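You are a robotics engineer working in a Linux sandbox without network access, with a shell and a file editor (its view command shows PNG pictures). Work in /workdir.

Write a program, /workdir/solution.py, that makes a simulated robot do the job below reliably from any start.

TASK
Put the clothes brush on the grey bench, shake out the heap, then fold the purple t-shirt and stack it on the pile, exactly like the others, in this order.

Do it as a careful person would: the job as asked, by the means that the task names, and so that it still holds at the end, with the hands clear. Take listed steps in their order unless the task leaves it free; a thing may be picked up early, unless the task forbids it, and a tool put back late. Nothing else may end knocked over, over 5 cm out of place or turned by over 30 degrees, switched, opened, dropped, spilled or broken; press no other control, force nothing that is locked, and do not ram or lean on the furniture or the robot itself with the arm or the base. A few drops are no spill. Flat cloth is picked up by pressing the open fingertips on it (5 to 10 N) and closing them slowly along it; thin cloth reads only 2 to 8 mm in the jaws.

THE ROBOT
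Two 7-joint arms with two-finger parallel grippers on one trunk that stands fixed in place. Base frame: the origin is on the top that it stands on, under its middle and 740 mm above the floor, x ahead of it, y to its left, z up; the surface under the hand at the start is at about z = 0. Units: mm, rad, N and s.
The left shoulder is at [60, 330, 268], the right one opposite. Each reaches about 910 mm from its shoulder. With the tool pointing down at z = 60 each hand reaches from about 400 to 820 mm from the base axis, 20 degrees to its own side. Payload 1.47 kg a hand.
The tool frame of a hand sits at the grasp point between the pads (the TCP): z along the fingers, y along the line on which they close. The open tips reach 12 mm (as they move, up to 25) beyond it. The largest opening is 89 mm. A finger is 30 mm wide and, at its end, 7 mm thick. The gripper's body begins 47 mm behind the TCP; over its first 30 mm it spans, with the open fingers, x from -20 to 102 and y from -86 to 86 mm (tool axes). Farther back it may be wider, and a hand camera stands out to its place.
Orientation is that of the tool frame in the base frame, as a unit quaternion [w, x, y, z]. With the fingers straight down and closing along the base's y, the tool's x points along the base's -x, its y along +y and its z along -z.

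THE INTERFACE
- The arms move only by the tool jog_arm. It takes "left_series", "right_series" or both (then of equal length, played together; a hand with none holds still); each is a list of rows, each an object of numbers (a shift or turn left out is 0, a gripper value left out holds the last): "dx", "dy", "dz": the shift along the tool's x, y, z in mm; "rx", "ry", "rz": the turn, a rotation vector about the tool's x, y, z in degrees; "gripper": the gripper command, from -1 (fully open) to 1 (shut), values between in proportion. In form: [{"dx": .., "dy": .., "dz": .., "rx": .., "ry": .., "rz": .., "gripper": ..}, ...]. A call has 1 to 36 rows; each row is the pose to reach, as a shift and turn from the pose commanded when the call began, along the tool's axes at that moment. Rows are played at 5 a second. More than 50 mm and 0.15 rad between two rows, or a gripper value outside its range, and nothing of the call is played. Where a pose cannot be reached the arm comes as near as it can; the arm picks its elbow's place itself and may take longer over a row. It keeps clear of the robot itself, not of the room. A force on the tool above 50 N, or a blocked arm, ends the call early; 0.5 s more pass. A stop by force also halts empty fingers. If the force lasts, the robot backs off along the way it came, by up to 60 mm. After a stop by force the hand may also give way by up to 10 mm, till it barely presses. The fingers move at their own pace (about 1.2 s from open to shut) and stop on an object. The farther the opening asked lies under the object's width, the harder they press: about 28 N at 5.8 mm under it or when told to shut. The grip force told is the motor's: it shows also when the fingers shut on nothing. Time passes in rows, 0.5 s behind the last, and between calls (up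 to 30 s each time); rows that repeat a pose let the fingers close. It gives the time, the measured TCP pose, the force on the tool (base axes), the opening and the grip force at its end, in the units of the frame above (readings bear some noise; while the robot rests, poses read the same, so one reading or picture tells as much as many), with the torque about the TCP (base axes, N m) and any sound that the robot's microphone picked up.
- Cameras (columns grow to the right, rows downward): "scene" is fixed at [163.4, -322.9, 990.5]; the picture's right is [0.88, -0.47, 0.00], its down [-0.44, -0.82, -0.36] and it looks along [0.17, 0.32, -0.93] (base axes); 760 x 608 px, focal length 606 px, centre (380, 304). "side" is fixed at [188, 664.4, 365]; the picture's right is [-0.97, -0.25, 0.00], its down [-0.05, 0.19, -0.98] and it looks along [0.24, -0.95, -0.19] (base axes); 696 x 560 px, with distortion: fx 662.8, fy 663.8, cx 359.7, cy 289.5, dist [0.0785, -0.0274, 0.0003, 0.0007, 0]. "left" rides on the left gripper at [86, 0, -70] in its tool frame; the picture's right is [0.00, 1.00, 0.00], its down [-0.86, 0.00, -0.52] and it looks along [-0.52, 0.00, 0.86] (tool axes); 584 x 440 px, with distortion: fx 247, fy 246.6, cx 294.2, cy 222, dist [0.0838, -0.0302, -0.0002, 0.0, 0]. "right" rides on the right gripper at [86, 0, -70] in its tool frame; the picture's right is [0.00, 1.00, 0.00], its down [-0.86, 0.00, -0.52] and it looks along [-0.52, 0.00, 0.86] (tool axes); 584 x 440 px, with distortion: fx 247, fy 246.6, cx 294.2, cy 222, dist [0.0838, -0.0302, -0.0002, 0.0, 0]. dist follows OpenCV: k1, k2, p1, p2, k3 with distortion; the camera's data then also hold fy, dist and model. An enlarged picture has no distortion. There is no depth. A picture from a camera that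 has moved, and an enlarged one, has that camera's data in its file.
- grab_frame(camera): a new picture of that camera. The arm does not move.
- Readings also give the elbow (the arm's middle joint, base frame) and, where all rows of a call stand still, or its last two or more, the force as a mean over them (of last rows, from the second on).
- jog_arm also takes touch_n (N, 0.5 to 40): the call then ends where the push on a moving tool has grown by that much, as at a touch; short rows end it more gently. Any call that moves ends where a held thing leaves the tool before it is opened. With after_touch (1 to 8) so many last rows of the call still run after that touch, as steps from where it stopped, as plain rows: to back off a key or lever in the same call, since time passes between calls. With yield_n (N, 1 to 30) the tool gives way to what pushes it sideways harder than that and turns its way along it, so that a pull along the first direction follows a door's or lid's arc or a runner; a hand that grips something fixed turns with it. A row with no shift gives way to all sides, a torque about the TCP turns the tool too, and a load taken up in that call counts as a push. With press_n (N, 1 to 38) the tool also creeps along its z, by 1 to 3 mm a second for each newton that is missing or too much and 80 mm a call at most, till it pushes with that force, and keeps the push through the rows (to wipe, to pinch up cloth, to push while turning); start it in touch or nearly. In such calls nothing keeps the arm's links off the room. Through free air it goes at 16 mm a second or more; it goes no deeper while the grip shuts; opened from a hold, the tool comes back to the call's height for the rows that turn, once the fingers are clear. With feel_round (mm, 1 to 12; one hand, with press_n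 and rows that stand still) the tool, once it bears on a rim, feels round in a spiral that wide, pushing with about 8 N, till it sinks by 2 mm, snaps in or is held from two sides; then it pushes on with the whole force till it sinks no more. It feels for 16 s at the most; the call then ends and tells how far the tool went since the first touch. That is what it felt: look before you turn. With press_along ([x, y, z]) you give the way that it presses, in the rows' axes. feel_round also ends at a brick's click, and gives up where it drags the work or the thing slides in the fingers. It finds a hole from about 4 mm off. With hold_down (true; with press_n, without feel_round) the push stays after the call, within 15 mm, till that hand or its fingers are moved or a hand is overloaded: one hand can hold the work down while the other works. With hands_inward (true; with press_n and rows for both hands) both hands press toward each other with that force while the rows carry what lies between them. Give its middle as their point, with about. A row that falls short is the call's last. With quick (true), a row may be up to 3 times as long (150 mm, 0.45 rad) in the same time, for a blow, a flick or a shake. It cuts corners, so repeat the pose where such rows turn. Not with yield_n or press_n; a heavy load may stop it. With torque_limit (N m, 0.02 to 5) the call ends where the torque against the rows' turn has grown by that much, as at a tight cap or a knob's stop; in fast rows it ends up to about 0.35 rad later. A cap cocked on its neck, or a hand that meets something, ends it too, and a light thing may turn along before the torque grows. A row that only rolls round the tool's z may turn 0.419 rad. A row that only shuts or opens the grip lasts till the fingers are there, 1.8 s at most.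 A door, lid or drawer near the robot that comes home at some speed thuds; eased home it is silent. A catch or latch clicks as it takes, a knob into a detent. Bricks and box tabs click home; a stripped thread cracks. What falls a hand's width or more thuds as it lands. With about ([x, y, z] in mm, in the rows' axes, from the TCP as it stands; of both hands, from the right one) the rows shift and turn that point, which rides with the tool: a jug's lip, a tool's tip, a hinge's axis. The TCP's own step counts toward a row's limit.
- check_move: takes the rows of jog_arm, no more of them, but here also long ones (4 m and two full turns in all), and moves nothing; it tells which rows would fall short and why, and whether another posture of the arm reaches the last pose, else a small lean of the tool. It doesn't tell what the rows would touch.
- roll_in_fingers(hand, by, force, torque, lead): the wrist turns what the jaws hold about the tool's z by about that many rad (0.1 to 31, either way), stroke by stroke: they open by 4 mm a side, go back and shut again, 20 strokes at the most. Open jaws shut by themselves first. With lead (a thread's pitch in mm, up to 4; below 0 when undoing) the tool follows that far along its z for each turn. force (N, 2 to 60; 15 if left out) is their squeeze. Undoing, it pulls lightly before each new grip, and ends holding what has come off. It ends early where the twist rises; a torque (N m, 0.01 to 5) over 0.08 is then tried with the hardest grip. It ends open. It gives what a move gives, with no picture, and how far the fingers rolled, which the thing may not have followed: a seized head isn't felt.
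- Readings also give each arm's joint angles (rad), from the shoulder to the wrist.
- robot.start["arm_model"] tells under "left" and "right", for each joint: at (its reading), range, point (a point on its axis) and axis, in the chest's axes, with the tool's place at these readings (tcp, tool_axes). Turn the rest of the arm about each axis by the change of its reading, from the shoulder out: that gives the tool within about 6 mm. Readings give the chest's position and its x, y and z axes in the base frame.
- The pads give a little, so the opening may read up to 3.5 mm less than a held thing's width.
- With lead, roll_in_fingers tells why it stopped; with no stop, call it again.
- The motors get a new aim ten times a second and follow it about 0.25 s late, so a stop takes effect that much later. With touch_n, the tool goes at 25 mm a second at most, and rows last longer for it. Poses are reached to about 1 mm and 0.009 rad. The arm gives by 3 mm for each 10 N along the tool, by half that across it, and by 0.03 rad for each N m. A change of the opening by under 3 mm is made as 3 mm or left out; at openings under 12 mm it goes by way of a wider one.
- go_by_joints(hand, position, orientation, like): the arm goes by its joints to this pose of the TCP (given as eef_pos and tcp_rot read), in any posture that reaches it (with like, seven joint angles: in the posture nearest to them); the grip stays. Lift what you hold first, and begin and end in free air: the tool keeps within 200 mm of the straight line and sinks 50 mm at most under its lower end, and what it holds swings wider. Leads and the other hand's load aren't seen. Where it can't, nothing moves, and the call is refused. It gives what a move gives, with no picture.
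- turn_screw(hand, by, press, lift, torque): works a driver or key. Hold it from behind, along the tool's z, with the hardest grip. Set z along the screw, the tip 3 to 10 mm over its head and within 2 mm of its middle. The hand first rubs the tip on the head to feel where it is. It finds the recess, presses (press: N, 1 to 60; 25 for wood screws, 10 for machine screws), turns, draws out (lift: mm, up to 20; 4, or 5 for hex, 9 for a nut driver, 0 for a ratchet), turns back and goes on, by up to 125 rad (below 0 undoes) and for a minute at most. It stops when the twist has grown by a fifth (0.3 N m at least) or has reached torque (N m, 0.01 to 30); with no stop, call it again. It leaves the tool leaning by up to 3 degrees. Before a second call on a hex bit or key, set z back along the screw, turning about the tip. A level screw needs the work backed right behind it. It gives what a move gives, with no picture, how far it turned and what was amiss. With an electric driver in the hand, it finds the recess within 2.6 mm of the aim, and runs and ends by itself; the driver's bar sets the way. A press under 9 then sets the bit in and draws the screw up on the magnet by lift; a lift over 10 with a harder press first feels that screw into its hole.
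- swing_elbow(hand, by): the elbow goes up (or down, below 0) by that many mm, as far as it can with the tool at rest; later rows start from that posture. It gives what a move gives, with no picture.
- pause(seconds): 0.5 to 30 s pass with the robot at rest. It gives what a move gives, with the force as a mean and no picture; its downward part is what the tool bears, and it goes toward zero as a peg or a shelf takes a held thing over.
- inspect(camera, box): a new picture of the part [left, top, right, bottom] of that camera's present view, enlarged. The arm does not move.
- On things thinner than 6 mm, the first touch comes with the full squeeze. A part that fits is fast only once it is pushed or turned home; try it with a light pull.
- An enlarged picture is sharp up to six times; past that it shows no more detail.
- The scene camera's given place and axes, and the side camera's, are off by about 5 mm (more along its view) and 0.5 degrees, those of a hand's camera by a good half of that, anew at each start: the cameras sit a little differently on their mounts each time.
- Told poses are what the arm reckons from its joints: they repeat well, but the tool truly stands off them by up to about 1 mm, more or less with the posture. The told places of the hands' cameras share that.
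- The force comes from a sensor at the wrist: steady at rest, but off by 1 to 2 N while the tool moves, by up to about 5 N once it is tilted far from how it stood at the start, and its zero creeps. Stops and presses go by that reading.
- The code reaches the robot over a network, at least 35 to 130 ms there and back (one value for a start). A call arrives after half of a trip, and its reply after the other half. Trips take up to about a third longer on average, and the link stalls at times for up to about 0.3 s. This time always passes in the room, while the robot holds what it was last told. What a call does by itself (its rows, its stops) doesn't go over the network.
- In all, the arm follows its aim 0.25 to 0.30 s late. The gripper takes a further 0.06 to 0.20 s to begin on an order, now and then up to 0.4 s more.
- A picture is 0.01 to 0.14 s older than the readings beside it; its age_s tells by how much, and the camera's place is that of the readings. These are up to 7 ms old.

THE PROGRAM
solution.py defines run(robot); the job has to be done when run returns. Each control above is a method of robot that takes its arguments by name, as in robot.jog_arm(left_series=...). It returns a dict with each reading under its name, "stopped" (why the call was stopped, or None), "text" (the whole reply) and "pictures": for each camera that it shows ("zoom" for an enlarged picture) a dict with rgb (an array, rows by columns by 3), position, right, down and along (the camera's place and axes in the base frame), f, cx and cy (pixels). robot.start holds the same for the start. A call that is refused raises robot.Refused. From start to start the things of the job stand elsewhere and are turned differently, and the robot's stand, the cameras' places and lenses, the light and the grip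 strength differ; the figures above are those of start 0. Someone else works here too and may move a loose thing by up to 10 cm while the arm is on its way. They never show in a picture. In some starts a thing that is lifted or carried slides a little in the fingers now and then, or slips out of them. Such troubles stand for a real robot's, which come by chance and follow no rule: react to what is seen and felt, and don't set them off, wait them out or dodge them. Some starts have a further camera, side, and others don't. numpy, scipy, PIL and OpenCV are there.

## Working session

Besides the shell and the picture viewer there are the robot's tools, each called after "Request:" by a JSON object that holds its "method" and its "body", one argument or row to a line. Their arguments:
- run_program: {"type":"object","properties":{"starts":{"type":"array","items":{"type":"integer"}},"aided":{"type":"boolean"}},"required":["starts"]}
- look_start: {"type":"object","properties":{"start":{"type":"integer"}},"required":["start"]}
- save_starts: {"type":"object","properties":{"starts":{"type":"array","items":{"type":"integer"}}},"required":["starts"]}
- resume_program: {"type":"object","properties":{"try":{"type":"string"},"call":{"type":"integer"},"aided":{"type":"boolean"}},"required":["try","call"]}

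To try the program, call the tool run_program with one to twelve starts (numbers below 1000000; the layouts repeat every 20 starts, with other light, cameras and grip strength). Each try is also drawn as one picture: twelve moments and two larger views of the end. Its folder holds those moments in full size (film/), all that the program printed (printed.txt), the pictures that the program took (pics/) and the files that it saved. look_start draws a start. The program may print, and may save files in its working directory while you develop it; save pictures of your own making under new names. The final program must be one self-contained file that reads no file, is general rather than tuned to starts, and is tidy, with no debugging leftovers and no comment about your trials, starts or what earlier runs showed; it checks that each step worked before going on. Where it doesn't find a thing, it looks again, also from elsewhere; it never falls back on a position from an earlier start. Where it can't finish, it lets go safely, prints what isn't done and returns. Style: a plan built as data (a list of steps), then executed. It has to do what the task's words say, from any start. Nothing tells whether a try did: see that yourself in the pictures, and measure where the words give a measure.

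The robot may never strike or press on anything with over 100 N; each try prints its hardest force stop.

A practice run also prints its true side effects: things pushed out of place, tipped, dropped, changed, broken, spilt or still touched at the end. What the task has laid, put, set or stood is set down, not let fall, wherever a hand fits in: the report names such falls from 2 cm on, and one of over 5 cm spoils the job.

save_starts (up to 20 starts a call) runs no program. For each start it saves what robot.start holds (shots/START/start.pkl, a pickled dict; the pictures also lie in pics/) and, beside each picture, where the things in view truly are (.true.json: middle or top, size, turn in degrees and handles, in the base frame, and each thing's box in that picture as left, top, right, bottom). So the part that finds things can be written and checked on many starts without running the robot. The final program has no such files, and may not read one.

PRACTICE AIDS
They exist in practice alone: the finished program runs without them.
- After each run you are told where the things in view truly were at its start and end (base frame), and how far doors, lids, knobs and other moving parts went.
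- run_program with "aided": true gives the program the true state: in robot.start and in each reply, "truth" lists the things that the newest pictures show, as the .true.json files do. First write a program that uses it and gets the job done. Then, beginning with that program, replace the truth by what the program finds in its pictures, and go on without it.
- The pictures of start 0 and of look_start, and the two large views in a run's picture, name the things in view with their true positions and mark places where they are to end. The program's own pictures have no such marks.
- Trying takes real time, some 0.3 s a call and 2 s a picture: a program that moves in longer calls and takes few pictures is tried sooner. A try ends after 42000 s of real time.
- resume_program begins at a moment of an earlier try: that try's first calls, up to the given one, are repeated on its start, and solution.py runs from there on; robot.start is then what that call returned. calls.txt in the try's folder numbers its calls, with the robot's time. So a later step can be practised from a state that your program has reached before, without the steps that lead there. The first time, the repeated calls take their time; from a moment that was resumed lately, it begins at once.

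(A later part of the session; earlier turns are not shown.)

```bash
cd /workdir && cat dev/rh.py dev/x.py; cat dev/e7.py; cat sim/dry.sh; cat dev/dbg.py
```

```text
# ---- resume harness
def _ortho(job, p, z=62, size=480, px=400):
    t = np.linspace(size / 2, -size / 2, px); A, B = np.meshgrid(t, t, indexing='ij'); P = job.pile.middle + turned(np.dstack([A, B]), job.pile.angle)
    im = cv2.remap(p['rgb'], *project(p, np.dstack([P, np.full_like(A, z)])), cv2.INTER_CUBIC).astype('f4'); im = np.clip(im * 215 / np.percentile(im, 97), 0, 255).astype('u1')[..., ::-1].copy()
    k = px / size; cv2.rectangle(im, (int(px / 2 - 143 * k), int(px / 2 - 186 * k)), (int(px / 2 + 143 * k), int(px / 2 + 186 * k)), (0, 255, 0), 1); return im
def _sidev(job, px=400):
    A, Z = np.meshgrid(np.linspace(240, -240, px), np.linspace(200, -40, px // 2)); P = job.pile.middle + A[..., None] * direction(job.pile.angle)
    try: p = job.robot.grab_frame(camera='side')['pictures']['side']
    except Exception: return np.zeros((px // 2, px, 3), 'u1')
    im = cv2.remap(p['rgb'], *project(p, np.dstack([P, Z])), cv2.INTER_CUBIC).astype('f4'); return np.clip(im * 215 / np.percentile(im, 97), 0, 255).astype('u1')[..., ::-1].copy()
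_IMS = []
def see(job, tag):
    p = job.look({'right': job.pile.middle}, z=370)[0]; _truth(job, None); im = np.vstack([_ortho(job, p), _sidev(job)]); cv2.putText(im, tag, (3, 14), 0, .5, (0, 255, 255)); _IMS.append(im)
    ims = _IMS + [0 * im] * (-len(_IMS) % 4 * (len(_IMS) > 4)); cv2.imwrite('seq.png', np.vstack([np.hstack(ims[i:i + 4]) for i in range(0, len(ims), 4)]))
    t = [t for t in DBG['truth'] if 'purple' in t['name']][0]; loc = lambda P: np.column_stack([job.pile.local(np.atleast_2d(P)[:, :2]), np.atleast_2d(P)[:, 2:]]).round().astype(int).tolist()
    _bi.print(tag, f"[{(_time.time() - DBG['t0']) / 60:.0f} min] corners", loc(t['corners']), 'own', loc(t['own_corners']), 'neck', loc(t['neck']), 'top', t['top_z'])
    return np.array(loc(t['neck'])[0], float)
def park(job):
    job.arms.move({'left': [{'z': 200}, {'place': [480, 330], 'z': 480, 'heading': 0, **UPRIGHT, 'opening': WIDE_OPEN}]})
def path(job, pts, opening=80, speed=12, across_axis=True, hand='right', **k):
    """pts: (along, across, tip height[, tilt])"""
    pile = job.pile; head = heading_along(hand, pile.at(*pts[0][:2]), pile.angle + (0 if across_axis else 90)); dz = float(np.interp(opening, *FINGER_REACH)) - TIP
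    W = [{'place': pile.at(*p[:2]), 'z': p[2] + dz, 'tilt': p[3] if len(p) > 3 else 0} for p in pts]
    job.arms.move({hand: [{**W[0], 'z': 165, 'heading': head, 'slant': 0, 'opening': opening}]}); job.arms.move({hand: [W[0]]}, speed=STEADY)
    job.arms.move({hand: [*W[1:], {}]}, speed=speed, **k); job.arms.move({hand: [{'z': 165}]}, speed=STEADY)
def run(robot):
    DBG.update(log=open('log.txt', 'w'), n=0, t0=_time.time(), limit=lambda: False)
    robot.start.setdefault('arm_model', _MODEL); job = Job(robot); DBG['job'] = job
    job.room = job.arms.room = _ROOM; job.pile = job.packet = _PILE; job.stacked = True
    job.arms.opening = dict.fromkeys(HANDS, 0.0); job.arms.holding = set(HANDS); job.arms.tilt_and_slant = dict.fromkeys(HANDS, (0.0, 5.0))
    experiment(job, job.pile, job.pile.local(job.arms.bar()[:2])[0], PILE_HEIGHT + 28)
def profile(job):
    job.packet = job.pile; pics = [job.picture('right')]; heights = 12 + PILE_HEIGHT * np.clip(1.2 - job.pile.distance(MAP) / 80, 0, 1)
    job.seen = Shirt(View(pics, heights, job.room)); edge = job.pile.local(job.seen.edge); front = edge[edge[:, 0] > 0]
    mid = np.mean(np.percentile(edge[edge[:, 0] > -20, 1], [3, 97]))
    _bi.print('   mid', round(mid), 'edges', np.percentile(edge, [1, 99], axis=0).T.round().tolist(), 'far', [round(front[np.abs(front[:, 1] - mid - y) < 10, 0].max(initial=0)) for y in range(120, -121, -20)])
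    return mid, {side: np.mean([front[np.abs(front[:, 1] - mid - y * side) < 10, 0].max(initial=0) for y in (45, 65, 85, 105)]) for side in (1, -1)}
def release(job, pile, end, low, sweep=55):
    job.arms.carry([{"place": pile.at(end + 20), "z": low + 8, "slant": -10, "opening": 56}, {},
                    {"place": pile.at(end + 20 + sweep), "z": low + 6, "speed": SLOW}, {"z": low + 100, "slant": 0}])
def stroke(job, a, b, opening=60, force=3, speed=8):
    pile = job.pile; heading = heading_along('right', pile.at(*a), pile.angle)
    job.arms.move({"right": [{"place": pile.at(*a), "z": PILE_HEIGHT + 110, "heading": heading, **UPRIGHT, "opening": opening}, {"z": PILE_HEIGHT + 18, "speed": STEADY}]})
    job.arms.move({"right": [*[{}] * 4, {"place": pile.at(*b)}, {}]}, speed=speed, press_n=force)
    job.arms.move({"right": [{"z": PILE_HEIGHT + 110}]}, speed=STEADY)
def loop(job, n=5, target=156, opening=60, lat=72, out=0):
    for _ in range(n):
        mid, far = profile(job); side = min(far, key=far.get)
        if target - far[side] < 11: break
        a = min(far[side] - 30, 2 * far[side] - target)
        stroke(job, (a, mid + lat * side), (target - 28, mid + (lat + out) * side), opening); see(job, f'side {side} from {a:.0f}')

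def experiment(job, pile, end, low):
    release(job, pile, end, low); park(job); m = -7
    for side in (1, -1):
        path(job, [(35, m + 62 * side, 78), (100, m + 72 * side, 70), (190, m + 100 * side, 58)], opening=56, speed=14); see(job, f'fan {side}'); profile(job)
    for side in (1, -1):
        path(job, [(112, m + 55 * side, 60), (185, m + 95 * side, 51)], opening=40, speed=14); see(job, f'low fan {side}'); profile(job)

import types
_gap = Arms.gap
def _outline(box):
    line = np.array([box.at(*p) for p in ([box.size[0]/2 - 30, box.size[1]/2], [box.size[0]/2, 72], [box.size[0]/2, -72], [box.size[0]/2 - 30, -box.size[1]/2], [-box.size[0]/2, -box.size[1]/2], [-box.size[0]/2, box.size[1]/2])])
    return types.SimpleNamespace(edge=along_outline(line)[0], print=np.zeros((500, 2)) + 1)
def discard(job):
    job.pinch_edge(range(-180, 180, 15))
    job.arms.move({'left': [dict(place=[300, min(job.room.left, 500)], z=800, heading=0), dict(place=[60, max(min(job.room.left + 260, 960), 640)], z=700, heading=90), {}, dict(opening=89), {}, {}]})
    Arms.gap = lambda self, hand: max(_gap(self, hand), 3)
    job.rest(*HANDS)
    Job.see_shirt = lambda self, z=5, heaped=False: self.look({hand: np.array([self.room.back - 220, self.hem_y + 335]) + [0, SIDE[hand] * 190] for hand in HANDS}, heading=0) and _outline(self.strip)
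    Job.check_shape = lambda *a: None
    x0 = np.clip(job.room.back - 455, 180, 265); log('x0', x0, 'hem_y', job.hem_y)
    job.strip = Box(np.array([x0 - 12 + 142, job.hem_y + 337]), (675, 284), 90.0)
def first(job):
    job.see_shirt(); x = job.strip.middle[0] + 150
    job.pinch_line(np.array([[x, job.hem_y + 600], [x, job.hem_y + 25]]))
    job.arms.carry([{"z": 100}, {"place": [HANG_X + 40, job.hem_y + 320], "z": 580, "angle": 90, "width": 570}, {}], speed=80)
    job.lay_toward(); job.see_shirt()
def second(job):
    x = job.strip.middle[0]; spots = {h: job.side_spot(h, p) for h, p in zip(HANDS, (SLEEVE_GRIPS, HEM_GRIPS))}
    job.second_fold = lambda: (spots, np.array([s[0][0] for s in spots.values()]) - x - 142, np.array([1.0, 0]))
    Arms.gap = lambda self, hand: max(_gap(self, hand), 3.6); job.fold_second_side()
def _side_spot(job, hand, points):
    P = [np.array([job.strip.middle[0] + o, job.hem_y + 652 - d]) for d, o in points]
    return min((job.easiest(hand, p, 90)[0] + 10 * k, k, (p, job.easiest(hand, p, 90)[1])) for k, p in enumerate(P))[2]
Job.side_spot = _side_spot
def hem(job):
    job.seen = _outline(job.strip)
    def collar(angle):
        [job.picture(h) for h in HANDS]; return job.arms.bar()[:2] + 240 * direction(angle)
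    job.see_collar = collar
    def packet(hand, above):
        job.look({job.work_with(hand): above}, z=370); job.seen = _outline(job.packet); job.seen.print = np.ones((500, 2))
    job.see_packet = packet
    job.take_hem(); job.fold_hem_over(); job.check_packet()
def stack(job):
    job.take_packet(); job.stack(); job.work_with('right'); job.brush_over(job.pile.at(-30), job.pile.at(190), 19); u = direction(job.pile.angle); job.stroke(job.pile.at(135), 25 * u, 3); job.stroke(job.pile.at(-100), -16 * u, 3)
    for p in ((110, 92), (110, -92), (45, 0), (-120, 0)):
        try: job.draw(job.pile.at(*p), 25 * u)
        except Trouble as t: log('!!!!! draw', p, repr(t))
    job.pinch({'right': (job.pile.at(90, 90), 0)}, top=59); lane = np.array([370, min(job.hem_y + 360, 300)])
    job.arms.move({"right": [{"z": 340}, {"place": lane, "z": 300, "heading": 45}, {"z": 50}, {"opening": 60}, {}, {"z": 220}]}, speed=70)
def _soft(f):
    def g(job):
        try: f(job)
        except (Trouble, job.robot.Refused) as t: log('!!!!! DRY', f.__name__, repr(t)); job.let_go(); job.rest(*HANDS)
    return g
_new = [Step(f.__name__, _soft(f)) for f in (discard, first, second, hem, stack)]
for _s in _new: _step(_s)
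PLAN[3:14] = _new
Arms.carry = _carry
_shot = lambda job, tag: None
#!/bin/bash
cd /workdir; EXTRA=/workdir/dev/e7.py sim/par.sh "lim=200" "$@" | sed 's/ \[.* t \([0-9]*\) pics [0-9]* swings \([0-9]*\) [0-9]*s/ t\1 u\2/' | sed "s/'[^']*discard': ([^)]*),\? \?//g" | cut -c1-420; grep -h '!!!' $(for s in "$@"; do echo /tmp/mk/$s/log.txt; done) | cut -c1-200


import time as _time, functools as _ft, traceback as _tb, builtins as _bi
DBG = dict(mock=None, limit=None, job=None, n=0, hours=2.4)
_run = run
class _Limit(BaseException): pass
def _fmt(v):
    if isinstance(v, np.ndarray): return str(v.round(1).tolist())
    if isinstance(v, (float, np.floating)): return f'{v:.1f}'
    if isinstance(v, dict): return '{' + ', '.join(f'{k}: {_fmt(x)}' for k, x in v.items()) + '}'
    if isinstance(v, (list, tuple)): return '(' + ', '.join(map(_fmt, v)) + ')'
    if isinstance(v, Box): return f'Box{_fmt((v.middle, v.size, v.angle))}'
    if isinstance(v, (str, int, bool, type(None), np.integer, np.bool_)): return str(v)
    return type(v).__name__
def log(*a): _bi.print(f"{DBG['job'].arms.now['clock']:6.1f}", *map(_fmt, a), file=DBG['log'], flush=True)
def _after(cls, name, fn):
    old = getattr(cls, name)
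    @_ft.wraps(old)
    def new(self, *a, **k):
        r = old(self, *a, **k)
        try: fn(self, r, *a, **k)
        except Exception: log('dbg error', _tb.format_exc())
        return r
    setattr(cls, name, new)
def _image(shirt):
    v = shirt.view
    im = np.clip(np.exp(np.dstack([v.light + v.tint[..., 1], v.light, v.light + v.tint[..., 0]])) * 190 * v.seen[..., None], 0, 255).astype('u1')
    for c in to_cells(shirt.edge): im[c[1], c[0]] = (0, 255, 255)
    return im
def _save(im, tag):
    r = DBG['job'].room; a, b = to_cells([r.near + 60, r.left - 1120]), to_cells([r.back + 20, r.left + 40]); a = np.maximum(a, 0)
    im = np.ascontiguousarray(im[a[1]:b[1], a[0]:b[0]][::-1, ::-1]); DBG['n'] += 1
    cv2.putText(im, f"{DBG['n']} {DBG['job'].arms.now['clock']:.0f}s {tag}", (3, 14), 0, .45, (0, 255, 0)); cv2.imwrite(f"d{DBG['n']:02d}.png", im)
def _shirt(self, r, *a, **k):
    DBG['shirt'] = self; _save(_image(self), f'area {area(self.mask) / 1000:.0f} hid {self.hidden:.0f}')
def _fit(self, r, *a, **k):
    f = self.fit; im = _image(f.shirt)
    for part, c in ((f.main, (0, 255, 0)), (f.flap, (255, 200, 0))):
        for p in to_cells(part.place(SEAM)[f.flat(part) > 0]): im[p[1], p[0]] = c
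    cv2.polylines(im, [to_cells(f.hold.ends)], False, (0, 0, 255))
    for p in to_cells(f.shirt.printed()): im[p[1], p[0]] = (255, 255, 255)
    spots = f.spots()
    for s in spots.values(): cv2.circle(im, to_cells(s[0]).tolist(), 4, (0, 128, 255))
    DBG['n'] -= 1; _save(im, f'fit {f.score:.0f} up {f.face_up()} hid {f.shirt.hidden:.0f}')
    log('FIT', DBG['n'], f.score, 'held', f.held, 'up', f.face_up(), 'ends', f.fold_ends(), list(spots))
    if m := DBG['mock']:
        log('   true held', DBG.get('held'))
def _send(self, r, rows, options):
    n = self.now; DBG['calls'] = DBG.get('calls', 0) + 1
    log('  jog', len(rows), options, n['stopped'] or '', *[f"| {h[0]} {self.pose(h)[:5].round().astype(int).tolist()} gap {self.gap(h)} g{n[h + '_grip_force']} F{n[h + '_force']} e{np.round(n[h + '_elbow']).astype(int).tolist()} q{_fmt(np.array(n[h + '_joint angles'])[[0, 1, 2, 4, 6]])}" for h in rows[0]])
    if 'short' in n['text'] or ('press_n' not in options and not n['stopped'] and any(length(self.tcp(h)[0] - rows[-1][h][0]) > 5 for h in rows[-1])):
        log('   TEXT', [self.tcp(h)[0] - rows[-1][h][0] for h in rows[-1]], {k: v for k, v in n.items() if not k.startswith(('left_', 'right_', 'chest', 'pict', 'text', 'truth'))}, n['text'][:520].replace('\n', ' / '), *[n[h + '_joint angles'].__repr__() for h in HANDS])
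    if (m := DBG['mock']) and all(m.att.values()): DBG['held'] = np.array([m.c.U[m.att[h][0]].mean(0)[::-1] for h in HANDS])
    if DBG['limit'](): raise _Limit
_after(Shirt, '__init__', _shirt); _after(Job, 'see_fit', _fit); _after(Arms, 'send', _send)
def _trace(name):
    old = getattr(Job, name)
    @_ft.wraps(old)
    def new(self, *a, **k):
        log('>', name, a, k or '')
        r = old(self, *a, **k)
        if r is not None: log('<', name, r)
        return r
    setattr(Job, name, new)
for _n in 'find grasp free_place pinch scoop lay shake_and_trail stretch lay_toward lay_away best_pair second_fold check_shape note_hold carry_tray see_collar within_sides stroke draw brush_over edges_on_pile touch_down take_off_pile'.split():
    if hasattr(Job, _n): _trace(_n)
def _step(step):
    old = step.action
    def new(job):
        DBG['job'] = job; DBG['step'] = step.name; log('=====', step.name, f"real {(_time.time() - DBG['t0']) / 60:.0f} min")
        if DBG['mock']: DBG['mock'].tag = step.name
        if step.name == DBG.get('until'): raise _Limit
        try: return old(job)
        except Exception as e: log('!!!!!', step.name, repr(e), '' if isinstance(e, Trouble) else _tb.format_exc()); raise
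    step.action = new
for _s in PLAN: _step(_s)
def _shot(job, tag):
    if DBG['mock']: return
    DBG['s'] = DBG.get('s', 0) + 1; ims = []
    for cam in ('scene', 'side'):
        if cam in job.robot.start['pictures']: ims.append(cv2.resize(job.robot.grab_frame(camera=cam)['pictures'][cam]['rgb'][..., ::-1], (700, 560)))
    im = np.hstack(ims); cv2.putText(im, f"s{DBG['s']} {job.arms.now['clock']:.0f}s {tag}", (3, 550), 0, .9, (0, 255, 0), 2); cv2.imwrite(f"s{DBG['s']:02d}.jpg", im); log('SHOT', DBG['s'], tag)
for _n in ('shake_and_trail', 'stretch', 'see_shirt', 'see_packet', 'scoop', 'see_collar'): _after(Job, _n, lambda self, r, *a, _n=_n, **k: _shot(self, _n))
_after(Arms, 'unwind', lambda self, r, hand, *a: log('UNWIND', hand, self.now[hand + '_joint angles']))
_carry = Arms.carry
def _peek(tag):
    job = DBG['job']; _shot(job, tag)
    if not DBG['mock']: [job.picture(h) for h in HANDS]; _truth(job, None)
def _carry2(self, path, **k):
    if not DBG.get('step', '').startswith('stack'): return _carry(self, path, **k)
    cut = [i for i, p in enumerate(path) if 'opening' in p]
    if cut: _carry(self, path[:cut[0] - 1]); _peek('laid'); path = path[cut[0]:]
    r = _carry(self, path, **k)
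    if path[0].get('z') == 30: _peek('hang')
    return r
Arms.carry = _carry2
_check = Job.check_shape
def _check2(self, shirt, box, size, tolerance, stray):
    try: _check(self, shirt, box, size, tolerance, stray)
    except Trouble as t:
        log('LENIENT', str(t)); _check(self, shirt, box, size, (90, 90) if size[0] < 500 else (70, 45), 90 if size[0] < 500 else 60)
Job.check_shape = _check2
def _truth(self, r, *a, **k):
    for t in DBG.get('truth') or []:
        if 'purple' in t['name']:
            loc = lambda P: self.pile.local(np.array(P)[..., :2]).round() if self.stacked else np.array(P)[..., :2]
            log('TRUE', {k: (loc(v) if k in ('corners', 'own_corners', 'neck', 'centre') else v) for k, v in t.items() if k not in ('name', 'box')})
        if 'pink' in t['name'] and self.stacked: log('TRUE pink', self.pile.local(t['centre'][:2]), t['yaw'] + 90 - self.pile.angle)
_pic = Job.picture
def _pic2(self, hand):
    grab = self.robot.grab_frame
    class R:
        def grab_frame(_, **k): r = grab(**k); DBG['truth'] = r.get('truth'); return r
    robot, self.robot = self.robot, R()
    try: return _pic(self, hand)
    finally: self.robot = robot
Job.picture = _pic2
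for _n in ('see_shirt', 'see_packet'): _after(Job, _n, _truth)
_VAR = {}
def run(robot):
    import os, re
    TUNE.update(_VAR.get(int(re.findall(r'\d+', os.getcwd())[-1]) % 20, {}))
    DBG.update(log=open('log.txt', 'w'), n=0, t0=_time.time())
    if not DBG['mock']: DBG['limit'] = lambda: _time.time() - DBG['t0'] > DBG['hours'] * 3600 or DBG['job'].arms.now['clock'] > DBG.get('clock', 1e9)
    try: _run(robot)
    except _Limit: print('limit')
```

```bash
cd /workdir && ls; ls runs 2>/dev/null | tail -20; find . -name seq.png | head
```

```text
__pycache__
dev
dev_013
dev_015
dev_017
dev_v1
pics
runs
shots
sim
solution.py
start0
tab.py
017_start64
017_start65
017_start66
017_start68
017_start70
017_start71
017_start74
017_start78
017_start79
018_start68
019_start68
020_start68
021_start68
022_start68
023_start1
023_start21
023_start61
024_start1
024_start21
024_start61
./runs/021_start68/seq.png
./runs/020_start68/seq.png
./runs/019_start68/seq.png
./runs/022_start68/seq.png
```

```bash
cd /workdir && cat dev/p3.py
```

```text
# ---------------------------------------------------------------- the shirt
# Places on the shirt are (down from the back of the neck, out from its middle line).

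HALF_PATTERN = np.array([(-5, 0), (-17, 72), (2, 90), (44, 203), (154, 367), (276, 285), (255, 243), (664, 240)], float)
PATTERN = np.vstack([HALF_PATTERN, HALF_PATTERN[:0:-1] * [1, -1]])
LANDMARKS = {                   # where to pinch, the way into the cloth there, and how far off a hold may be
    "hem": ((635, 211), -135, 85), "shoulder": ((66, 190), -22, 85), "sleeve": ((170, 332), -78, 110)}
FOLD_ENDS = np.array([(49.0, 148.0), (638.0, 150.0)])       # where to pinch for a side fold: shoulder and hem
SLEEVE_GRIPS = np.array([(146, 310), (138, 295), (128, 280), (120, 266), (130, 252), (150, 248)], float)
HEM_GRIPS = np.array([(637, 212), (630, 204), (617, 200), (607, 190)], float)
PRINT = Box(np.array([208.0, 0.0]), (120.0, 220.0), 0.0)
STEP = 8.0                      # between the points of an outline


def along_outline(line, smooth=0.0):
    """Even points along a closed line, and their outward normals."""
    ring = np.vstack([line, line[:1]])
    run = np.concatenate([[0], np.cumsum(length(np.diff(ring, axis=0)))])
    marks = np.arange(0, run[-1], STEP)

    def at(shift):
        return np.column_stack([np.interp(marks + shift, run, axis, period=run[-1]) for axis in ring.T])
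    tangent = at(5 + smooth) - at(-5 - smooth)
    winding = np.sign(cv2.contourArea(line.astype(np.float32), True))
    return at(0), turned(tangent / np.maximum(length(tangent), 1e-6)[:, None], -90 * winding)


def depth_map(mask):
    """The distance from a mask's edge: above zero inside it, below zero outside."""
    inside, outside = (cv2.distanceTransform(part.astype(np.uint8), cv2.DIST_L2, 5) for part in (mask, ~mask))
    return CELL * (inside - outside)


SEAM, SEAM_NORMALS = along_outline(PATTERN)
PATTERN_DEPTH = depth_map(filled(PATTERN))
FABRIC = MAP[::8, ::8][PATTERN_DEPTH[::8, ::8] > 0]
FABRIC_CELL = (8 * CELL) ** 2


@dataclass
class Placement:
    """Where the flat pattern lies; sign is -1 for a part that lies turned over."""
    origin: np.ndarray
    angle: float
    sign: int = 1

    def turn(self, vectors):
        return turned(np.asarray(vectors) * [1, self.sign], self.angle)

    def place(self, points):
        return self.origin + self.turn(points)

    def on_shirt(self, places):
        return turned(np.asarray(places) - self.origin, -self.angle) * [1, self.sign]


@dataclass
class Hold:
    """How the shirt was last laid: the ends of the held line, as it would lie with no slack."""
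    ends: np.ndarray
    trail: np.ndarray           # from that line toward the rest of the shirt
    slack: float                # how far short of that line the hands let go

    def depth(self, places):
        return (np.asarray(places) - self.ends[0]) @ self.trail

    def mirrored(self, places):
        return places - 2 * self.depth(places)[..., None] * self.trail

    def flap(self, main):
        """The placement of what hung on the other side of the line."""
        return Placement(self.mirrored(main.origin), 2 * bearing(self.trail) + 180 - main.angle, -main.sign)


class Shirt:
    """The shirt as a view shows it."""

    def __init__(self, view):
        lines = outlines(closed(opened(view.mask("shirt"), 6), 12))
        if not lines or area(filled(lines[0])) < 6000:
            raise Trouble("the purple t-shirt is not in sight")
        self.view = view
        self.mask = filled(lines[0])
        self.depth = depth_map(self.mask)
        self.points = MAP[::2, ::2][self.mask[::2, ::2]]
        edge, normals = along_outline(lines[0], smooth=4)
        true_edge = ~value_at(grown(~view.seen, 10), edge)
        self.hidden = STEP * np.count_nonzero(~true_edge)
        self.edge, self.normals = edge[true_edge], normals[true_edge]
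        self.tree = cKDTree(np.hstack([self.edge, 25 * self.normals]))
        self.print = self.printed()

    def tip(self, toward):
        """The farthest point in a direction, the way into the cloth from there, and the area around it."""
        reach = self.points @ toward
        tip = self.points[reach > reach.max() - 4].mean(axis=0)
        near = self.points[length(self.points - tip) < 60]
        return tip, bearing(near.mean(axis=0) - tip), len(near) * (2 * CELL) ** 2

    def inside(self, place, depth):
        """The point nearest to a place that lies so deep within the outline."""
        deep = self.points[value_at(self.depth, self.points) >= min(depth, self.depth.max() - 5)]
        return deep[np.argmin(length(deep - place))]

    def folded(self, near_angle):
        """The rectangle round the folded shirt, along the line midway between its sides."""
        box = box_round(self.edge, near_angle)
        local, outward_across = box.local(self.edge), self.normals @ direction(box.angle + 90)
        sides = [local[(side * outward_across > 0.85) & (side * local[:, 1] > box.size[1] / 4)] for side in (1, -1)]
        if min(map(len, sides)) < 12:
            raise Trouble("the folded shirt has no straight sides")
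        angle = box.angle + math.degrees(np.mean([np.polyfit(*side.T, 1)[0] for side in sides]))
        low, high = np.percentile(turned(self.edge, -angle), [1, 99], axis=0)
        return Box(turned((low + high) / 2, angle), tuple(high - low), angle)

    def printed(self):
        """The places of the dark print, which is on the front."""
        light = cv2.GaussianBlur(self.view.light, (0, 0), 1.0)
        around = cv2.morphologyEx(np.where(self.mask, light, -9).astype(np.float32), cv2.MORPH_CLOSE, disc(70))
        blue = cv2.GaussianBlur(self.view.tint[..., 1], (0, 0), 1.5)
        dark = (around - light > 0.27) & (blue < 0.85 * np.median(blue[self.mask]))
        return MAP[opened(dark & (self.depth > 5) & self.view.seen, 18)]

    def gaps(self, placement):
        """How far each point of the pattern's edge is from a like piece of outline, and from which."""
        return self.tree.query(np.hstack([placement.place(SEAM), 25 * placement.turn(SEAM_NORMALS)]))

    def settle(self, placement, weights, scales=(30, 22, 16, 12, 10, 10)):
        """Draw the weighted part of the pattern's edge onto the outline."""
        for scale in scales:
            gap, index = self.gaps(placement)
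            weight = weights * np.exp(-(gap / scale) ** 2 / 2)
            points, normals = placement.place(SEAM), self.normals[index]
            centre = np.average(points, axis=0, weights=weights + 1e-9)
            slopes = np.column_stack([normals, (turned(points - centre, 90) * normals).sum(axis=1) / 200])
            errors = ((self.edge[index] - points) * normals).sum(axis=1)
            shift = np.linalg.solve((slopes.T * weight) @ slopes + np.eye(3), (slopes.T * weight) @ errors)
            angle = math.degrees(shift[2] / 200)
            placement = Placement(centre + shift[:2] + turned(placement.origin - centre, angle),
                                  placement.angle + angle, placement.sign)
        return placement

    def guesses(self, count=48):
        """Placements for which many pieces of the outline vote."""
        found = []
        for angle in range(0, 360, 4):
            outer, inner = np.nonzero(self.normals @ turned(SEAM_NORMALS, angle).T > 0.96)
            origins = self.edge[outer] - turned(SEAM, angle)[inner]
            votes, xs, ys = np.histogram2d(*origins.T, bins=[np.arange(-400, 1200, 12), np.arange(-1200, 1400, 12)])
            votes = cv2.GaussianBlur(votes, (0, 0), 1.0)
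            rows, columns = np.nonzero(votes == cv2.dilate(votes, np.ones((7, 7))))
            for peak in np.argsort(-votes[rows, columns])[:4]:
                found.append((votes[rows[peak], columns[peak]], Placement(np.array([xs[rows[peak]], ys[columns[peak]]]) + 6.0, angle)))
        chosen = []
        for _, guess in sorted(found, key=lambda item: -item[0]):
            if len(chosen) < count and all(length(guess.place(FOLD_ENDS) - other.place(FOLD_ENDS)).max() > 60 for other in chosen):
                chosen.append(guess)
        return chosen


class Fit:
    """The pattern, folded along the line by which it was held, laid over the shirt's outline."""

    def __init__(self, shirt, hold, guess):
        self.shirt, self.hold = shirt, hold
        self.main = shirt.settle(guess, self.flat(guess))
        self.flap = shirt.settle(hold.flap(self.main), self.flat(hold.flap(self.main)), scales=(25, 18, 12, 10))
        self.main, self.flap = sorted((self.main, self.flap), key=lambda part: -np.sum(hold.depth(part.place(FABRIC)) > 0))
        self.held = self.main.on_shirt(hold.ends)
        matched = np.zeros(len(shirt.edge))
        missing, covered = 0.0, np.zeros(len(shirt.points[::16]), bool)
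        for part in (self.main, self.flap):
            gap, index = shirt.gaps(part)
            np.maximum.at(matched, index, self.flat(part) * np.exp(-(gap / 9) ** 2 / 2))
            fabric = part.place(FABRIC)
            fabric = fabric[(hold.depth(fabric) > hold.slack + 30) & value_at(shirt.view.seen, fabric)]
            missing += np.clip(-value_at(shirt.depth, fabric) / 25, 0, 1).sum() * FABRIC_CELL
            covered |= value_at(PATTERN_DEPTH, part.on_shirt(shirt.points[::16])) > -12
        extra = np.count_nonzero(~covered & (hold.depth(shirt.points[::16]) > 2 * hold.slack + 30)) * FABRIC_CELL
        inset = value_at(PATTERN_DEPTH, self.held)
        astray = np.maximum(np.abs(inset - 20) - 35, 0).sum()
        misprinted = np.all([PRINT.distance(part.on_shirt(shirt.print)) > 25 for part in (self.main, self.flap)], axis=0)
        misprinted &= hold.depth(shirt.print) > 2 * hold.slack + 30
        self.score = STEP * matched.sum() - (missing / 2 + extra) / 80 - 3 * astray - area(misprinted) / 10

    @classmethod
    def best(cls, shirt, hold):
        return max((cls(shirt, hold, guess) for guess in shirt.guesses()), key=lambda fit: fit.score)

    def flat(self, part):
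        """Which points of the pattern's edge lie clear of the held line in this part."""
        return (self.hold.depth(part.place(SEAM)) > self.hold.slack + 15).astype(float)

    def locate(self, point, spread=130, share=0.55):
        """The placement around a point of the shirt, if the outline bears it out there."""
        part = self.main if self.hold.depth(self.main.place(point)) > 0 else self.flap
        away = length(SEAM - point)
        local = self.shirt.settle(part, self.flat(part) * np.exp(-(away / spread) ** 2 / 2))
        borne_out = np.mean(self.shirt.gaps(local)[0][away < 80] < 15) > share
        return local if borne_out and value_at(self.shirt.depth, local.place(point)) > 10 else None

    def spots(self):
        """The landmarks that can be pinched: (name, side) -> place, way into the cloth, and doubt."""
        spots = {}
        for (name, (point, inward, tolerance)), side in itertools.product(LANDMARKS.items(), (1, -1)):
            point = np.multiply(point, [1, side])
            off = length(self.held - point)
            if off.min() < tolerance:
                end = self.hold.ends[np.argmin(off)] + self.hold.slack * self.hold.trail
                place = self.shirt.inside(end, 16)
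                near = self.shirt.points[length(self.shirt.points - place) < 70]
                spots[name, side] = place, bearing(near.mean(axis=0) - place), off.min() / 100
            elif local := self.locate(point):
                other = self.flap if local.sign == self.main.sign else self.main
                overlap = value_at(PATTERN_DEPTH, other.on_shirt(local.place(point))) > -10
                around = self.flat(local) * (length(SEAM - point) < 160)
                astray = np.average(self.shirt.gaps(local)[0] > 15, weights=around + 1e-9)
                spots[name, side] = local.place(point), bearing(local.turn(direction(inward * side))), overlap + 3 * astray
        return spots

    def free_side(self):
        """The side of the shirt away from the held line, if that line runs down the other side."""
        side = -np.sign(self.held[:, 1].mean())
        lengthwise = abs(self.hold.trail @ direction(self.main.angle)) < 0.4
        return side if lengthwise and -side * self.held[:, 1].mean() > 90 else None

    def neck(self):
        return self.shirt.settle(self.main, self.flat(self.main) * np.exp(-(length(SEAM) / 60) ** 2 / 2)).origin

    def fold_ends(self):
        """The shoulder and hem ends of the free side's fold line, if the shirt lies spread with its hem to the right."""
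        side = self.free_side()
        if not side:
            return None
        points = FOLD_ENDS * [1, side]
        parts = [self.locate(point, spread=170, share=0.42) for point in points]
        if not all(parts):
            return None
        ends = np.array([part.place(point) for part, point in zip(parts, points)])
        from_neck = (ends[0] - self.neck()) @ self.main.turn([0, side])
        ends[0] += np.clip(FOLD_ENDS[0, 1] - from_neck, -25, 55) * parts[0].turn([0.37, side])
        return ends if -55 < ends[0, 1] - ends[1, 1] - length(points[1] - points[0]) < 40 else None

    def face_up(self):
        return area(PRINT.distance(self.main.on_shirt(self.shirt.print)) < 20) > 450
```

View /workdir/runs/022_start68/seq.png

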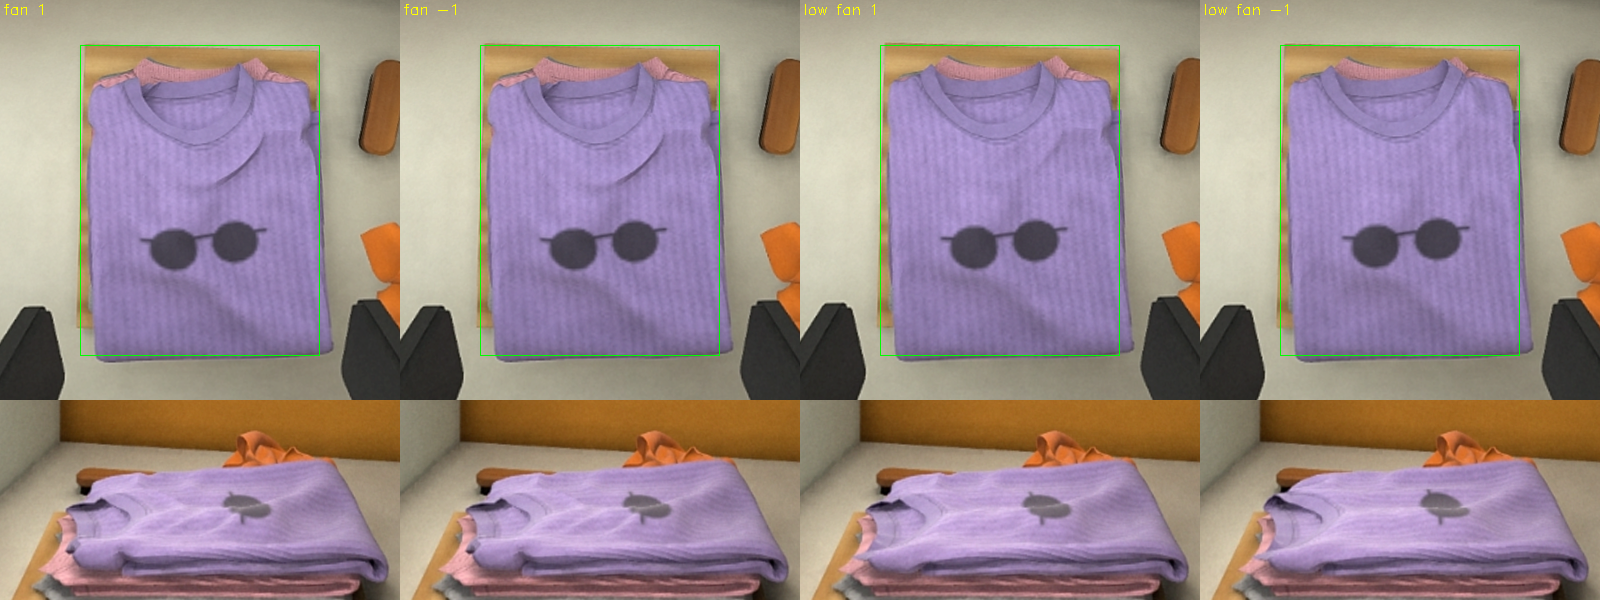

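```bash
cd /workdir && cat runs/022_start68/printed.txt | cut -c1-400; echo; cat runs/021_start68/printed.txt | cut -c1-400
```

```text
fan 1 [2 min] corners [[-199, 128, 51], [-186, -159, 58], [142, -130, 54], [132, 128, 59]] own [[82, 63, 53], [97, -58, 59], [19, 45, 67], [22, -2, 49]] neck [[145, 22, 46]] top 83.0
   mid -6 edges [[-195.0, 161.0], [-153.0, 137.0]] far [138, 146, 149, 144, 145, 145, 148, 156, 163, 158, 147, 144, 145]
fan -1 [3 min] corners [[-199, 128, 51], [-186, -159, 58], [142, -130, 54], [132, 128, 59]] own [[82, 63, 53], [97, -58, 59], [19, 45, 67], [22, -2, 49]] neck [[145, 22, 46]] top 83.0
   mid -6 edges [[-196.0, 161.0], [-154.0, 136.0]] far [139, 148, 149, 144, 145, 146, 150, 158, 166, 155, 146, 145, 144]
low fan 1 [4 min] corners [[-199, 128, 51], [-186, -159, 58], [142, -131, 54], [142, 127, 61]] own [[81, 62, 52], [97, -58, 59], [19, 45, 67], [22, -2, 49]] neck [[145, 22, 46]] top 82.0
   mid -6 edges [[-196.0, 161.0], [-153.0, 137.0]] far [149, 160, 157, 145, 145, 146, 150, 155, 165, 154, 147, 144, 144]
low fan -1 [5 min] corners [[-199, 128, 51], [-186, -159, 58], [141, -135, 45], [142, 127, 61]] own [[81, 62, 52], [97, -58, 59], [19, 45, 67], [22, -3, 49]] neck [[146, 21, 46]] top 81.0
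   mid -6 edges [[-196.0, 166.0], [-153.0, 137.0]] far [151, 158, 160, 146, 146, 148, 149, 155, 167, 169, 152, 148, 144]

skim 78-64 [2 min] corners [[-199, 128, 51], [-186, -159, 57], [142, -128, 54], [84, 128, 47]] own [[81, 63, 52], [98, -56, 58], [18, 45, 66], [22, -3, 49]] neck [[97, -12, 65]] top 113.0
   mid -6 edges [[-195.0, 163.0], [-154.0, 136.0]] far [96, 102, 104, 104, 110, 118, 126, 136, 167, 162, 149, 147, 145]
skim side 1 [3 min] corners [[-199, 128, 51], [-186, -159, 57], [142, -129, 54], [120, 111, 59]] own [[82, 62, 52], [98, -57, 58], [19, 45, 67], [22, -3, 49]] neck [[146, 13, 50]] top 86.0
   mid -7 edges [[-196.0, 164.0], [-153.0, 136.0]] far [131, 137, 134, 133, 132, 146, 148, 151, 167, 162, 148, 146, 144]
skim side -1 [4 min] corners [[-199, 128, 51], [-186, -159, 57], [143, -129, 54], [120, 111, 59]] own [[82, 62, 52], [98, -57, 58], [19, 45, 67], [22, -3, 49]] neck [[146, 13, 50]] top 86.0
   mid -7 edges [[-195.0, 164.0], [-153.0, 136.0]] far [134, 136, 134, 133, 131, 146, 147, 149, 168, 164, 150, 147, 146]
```

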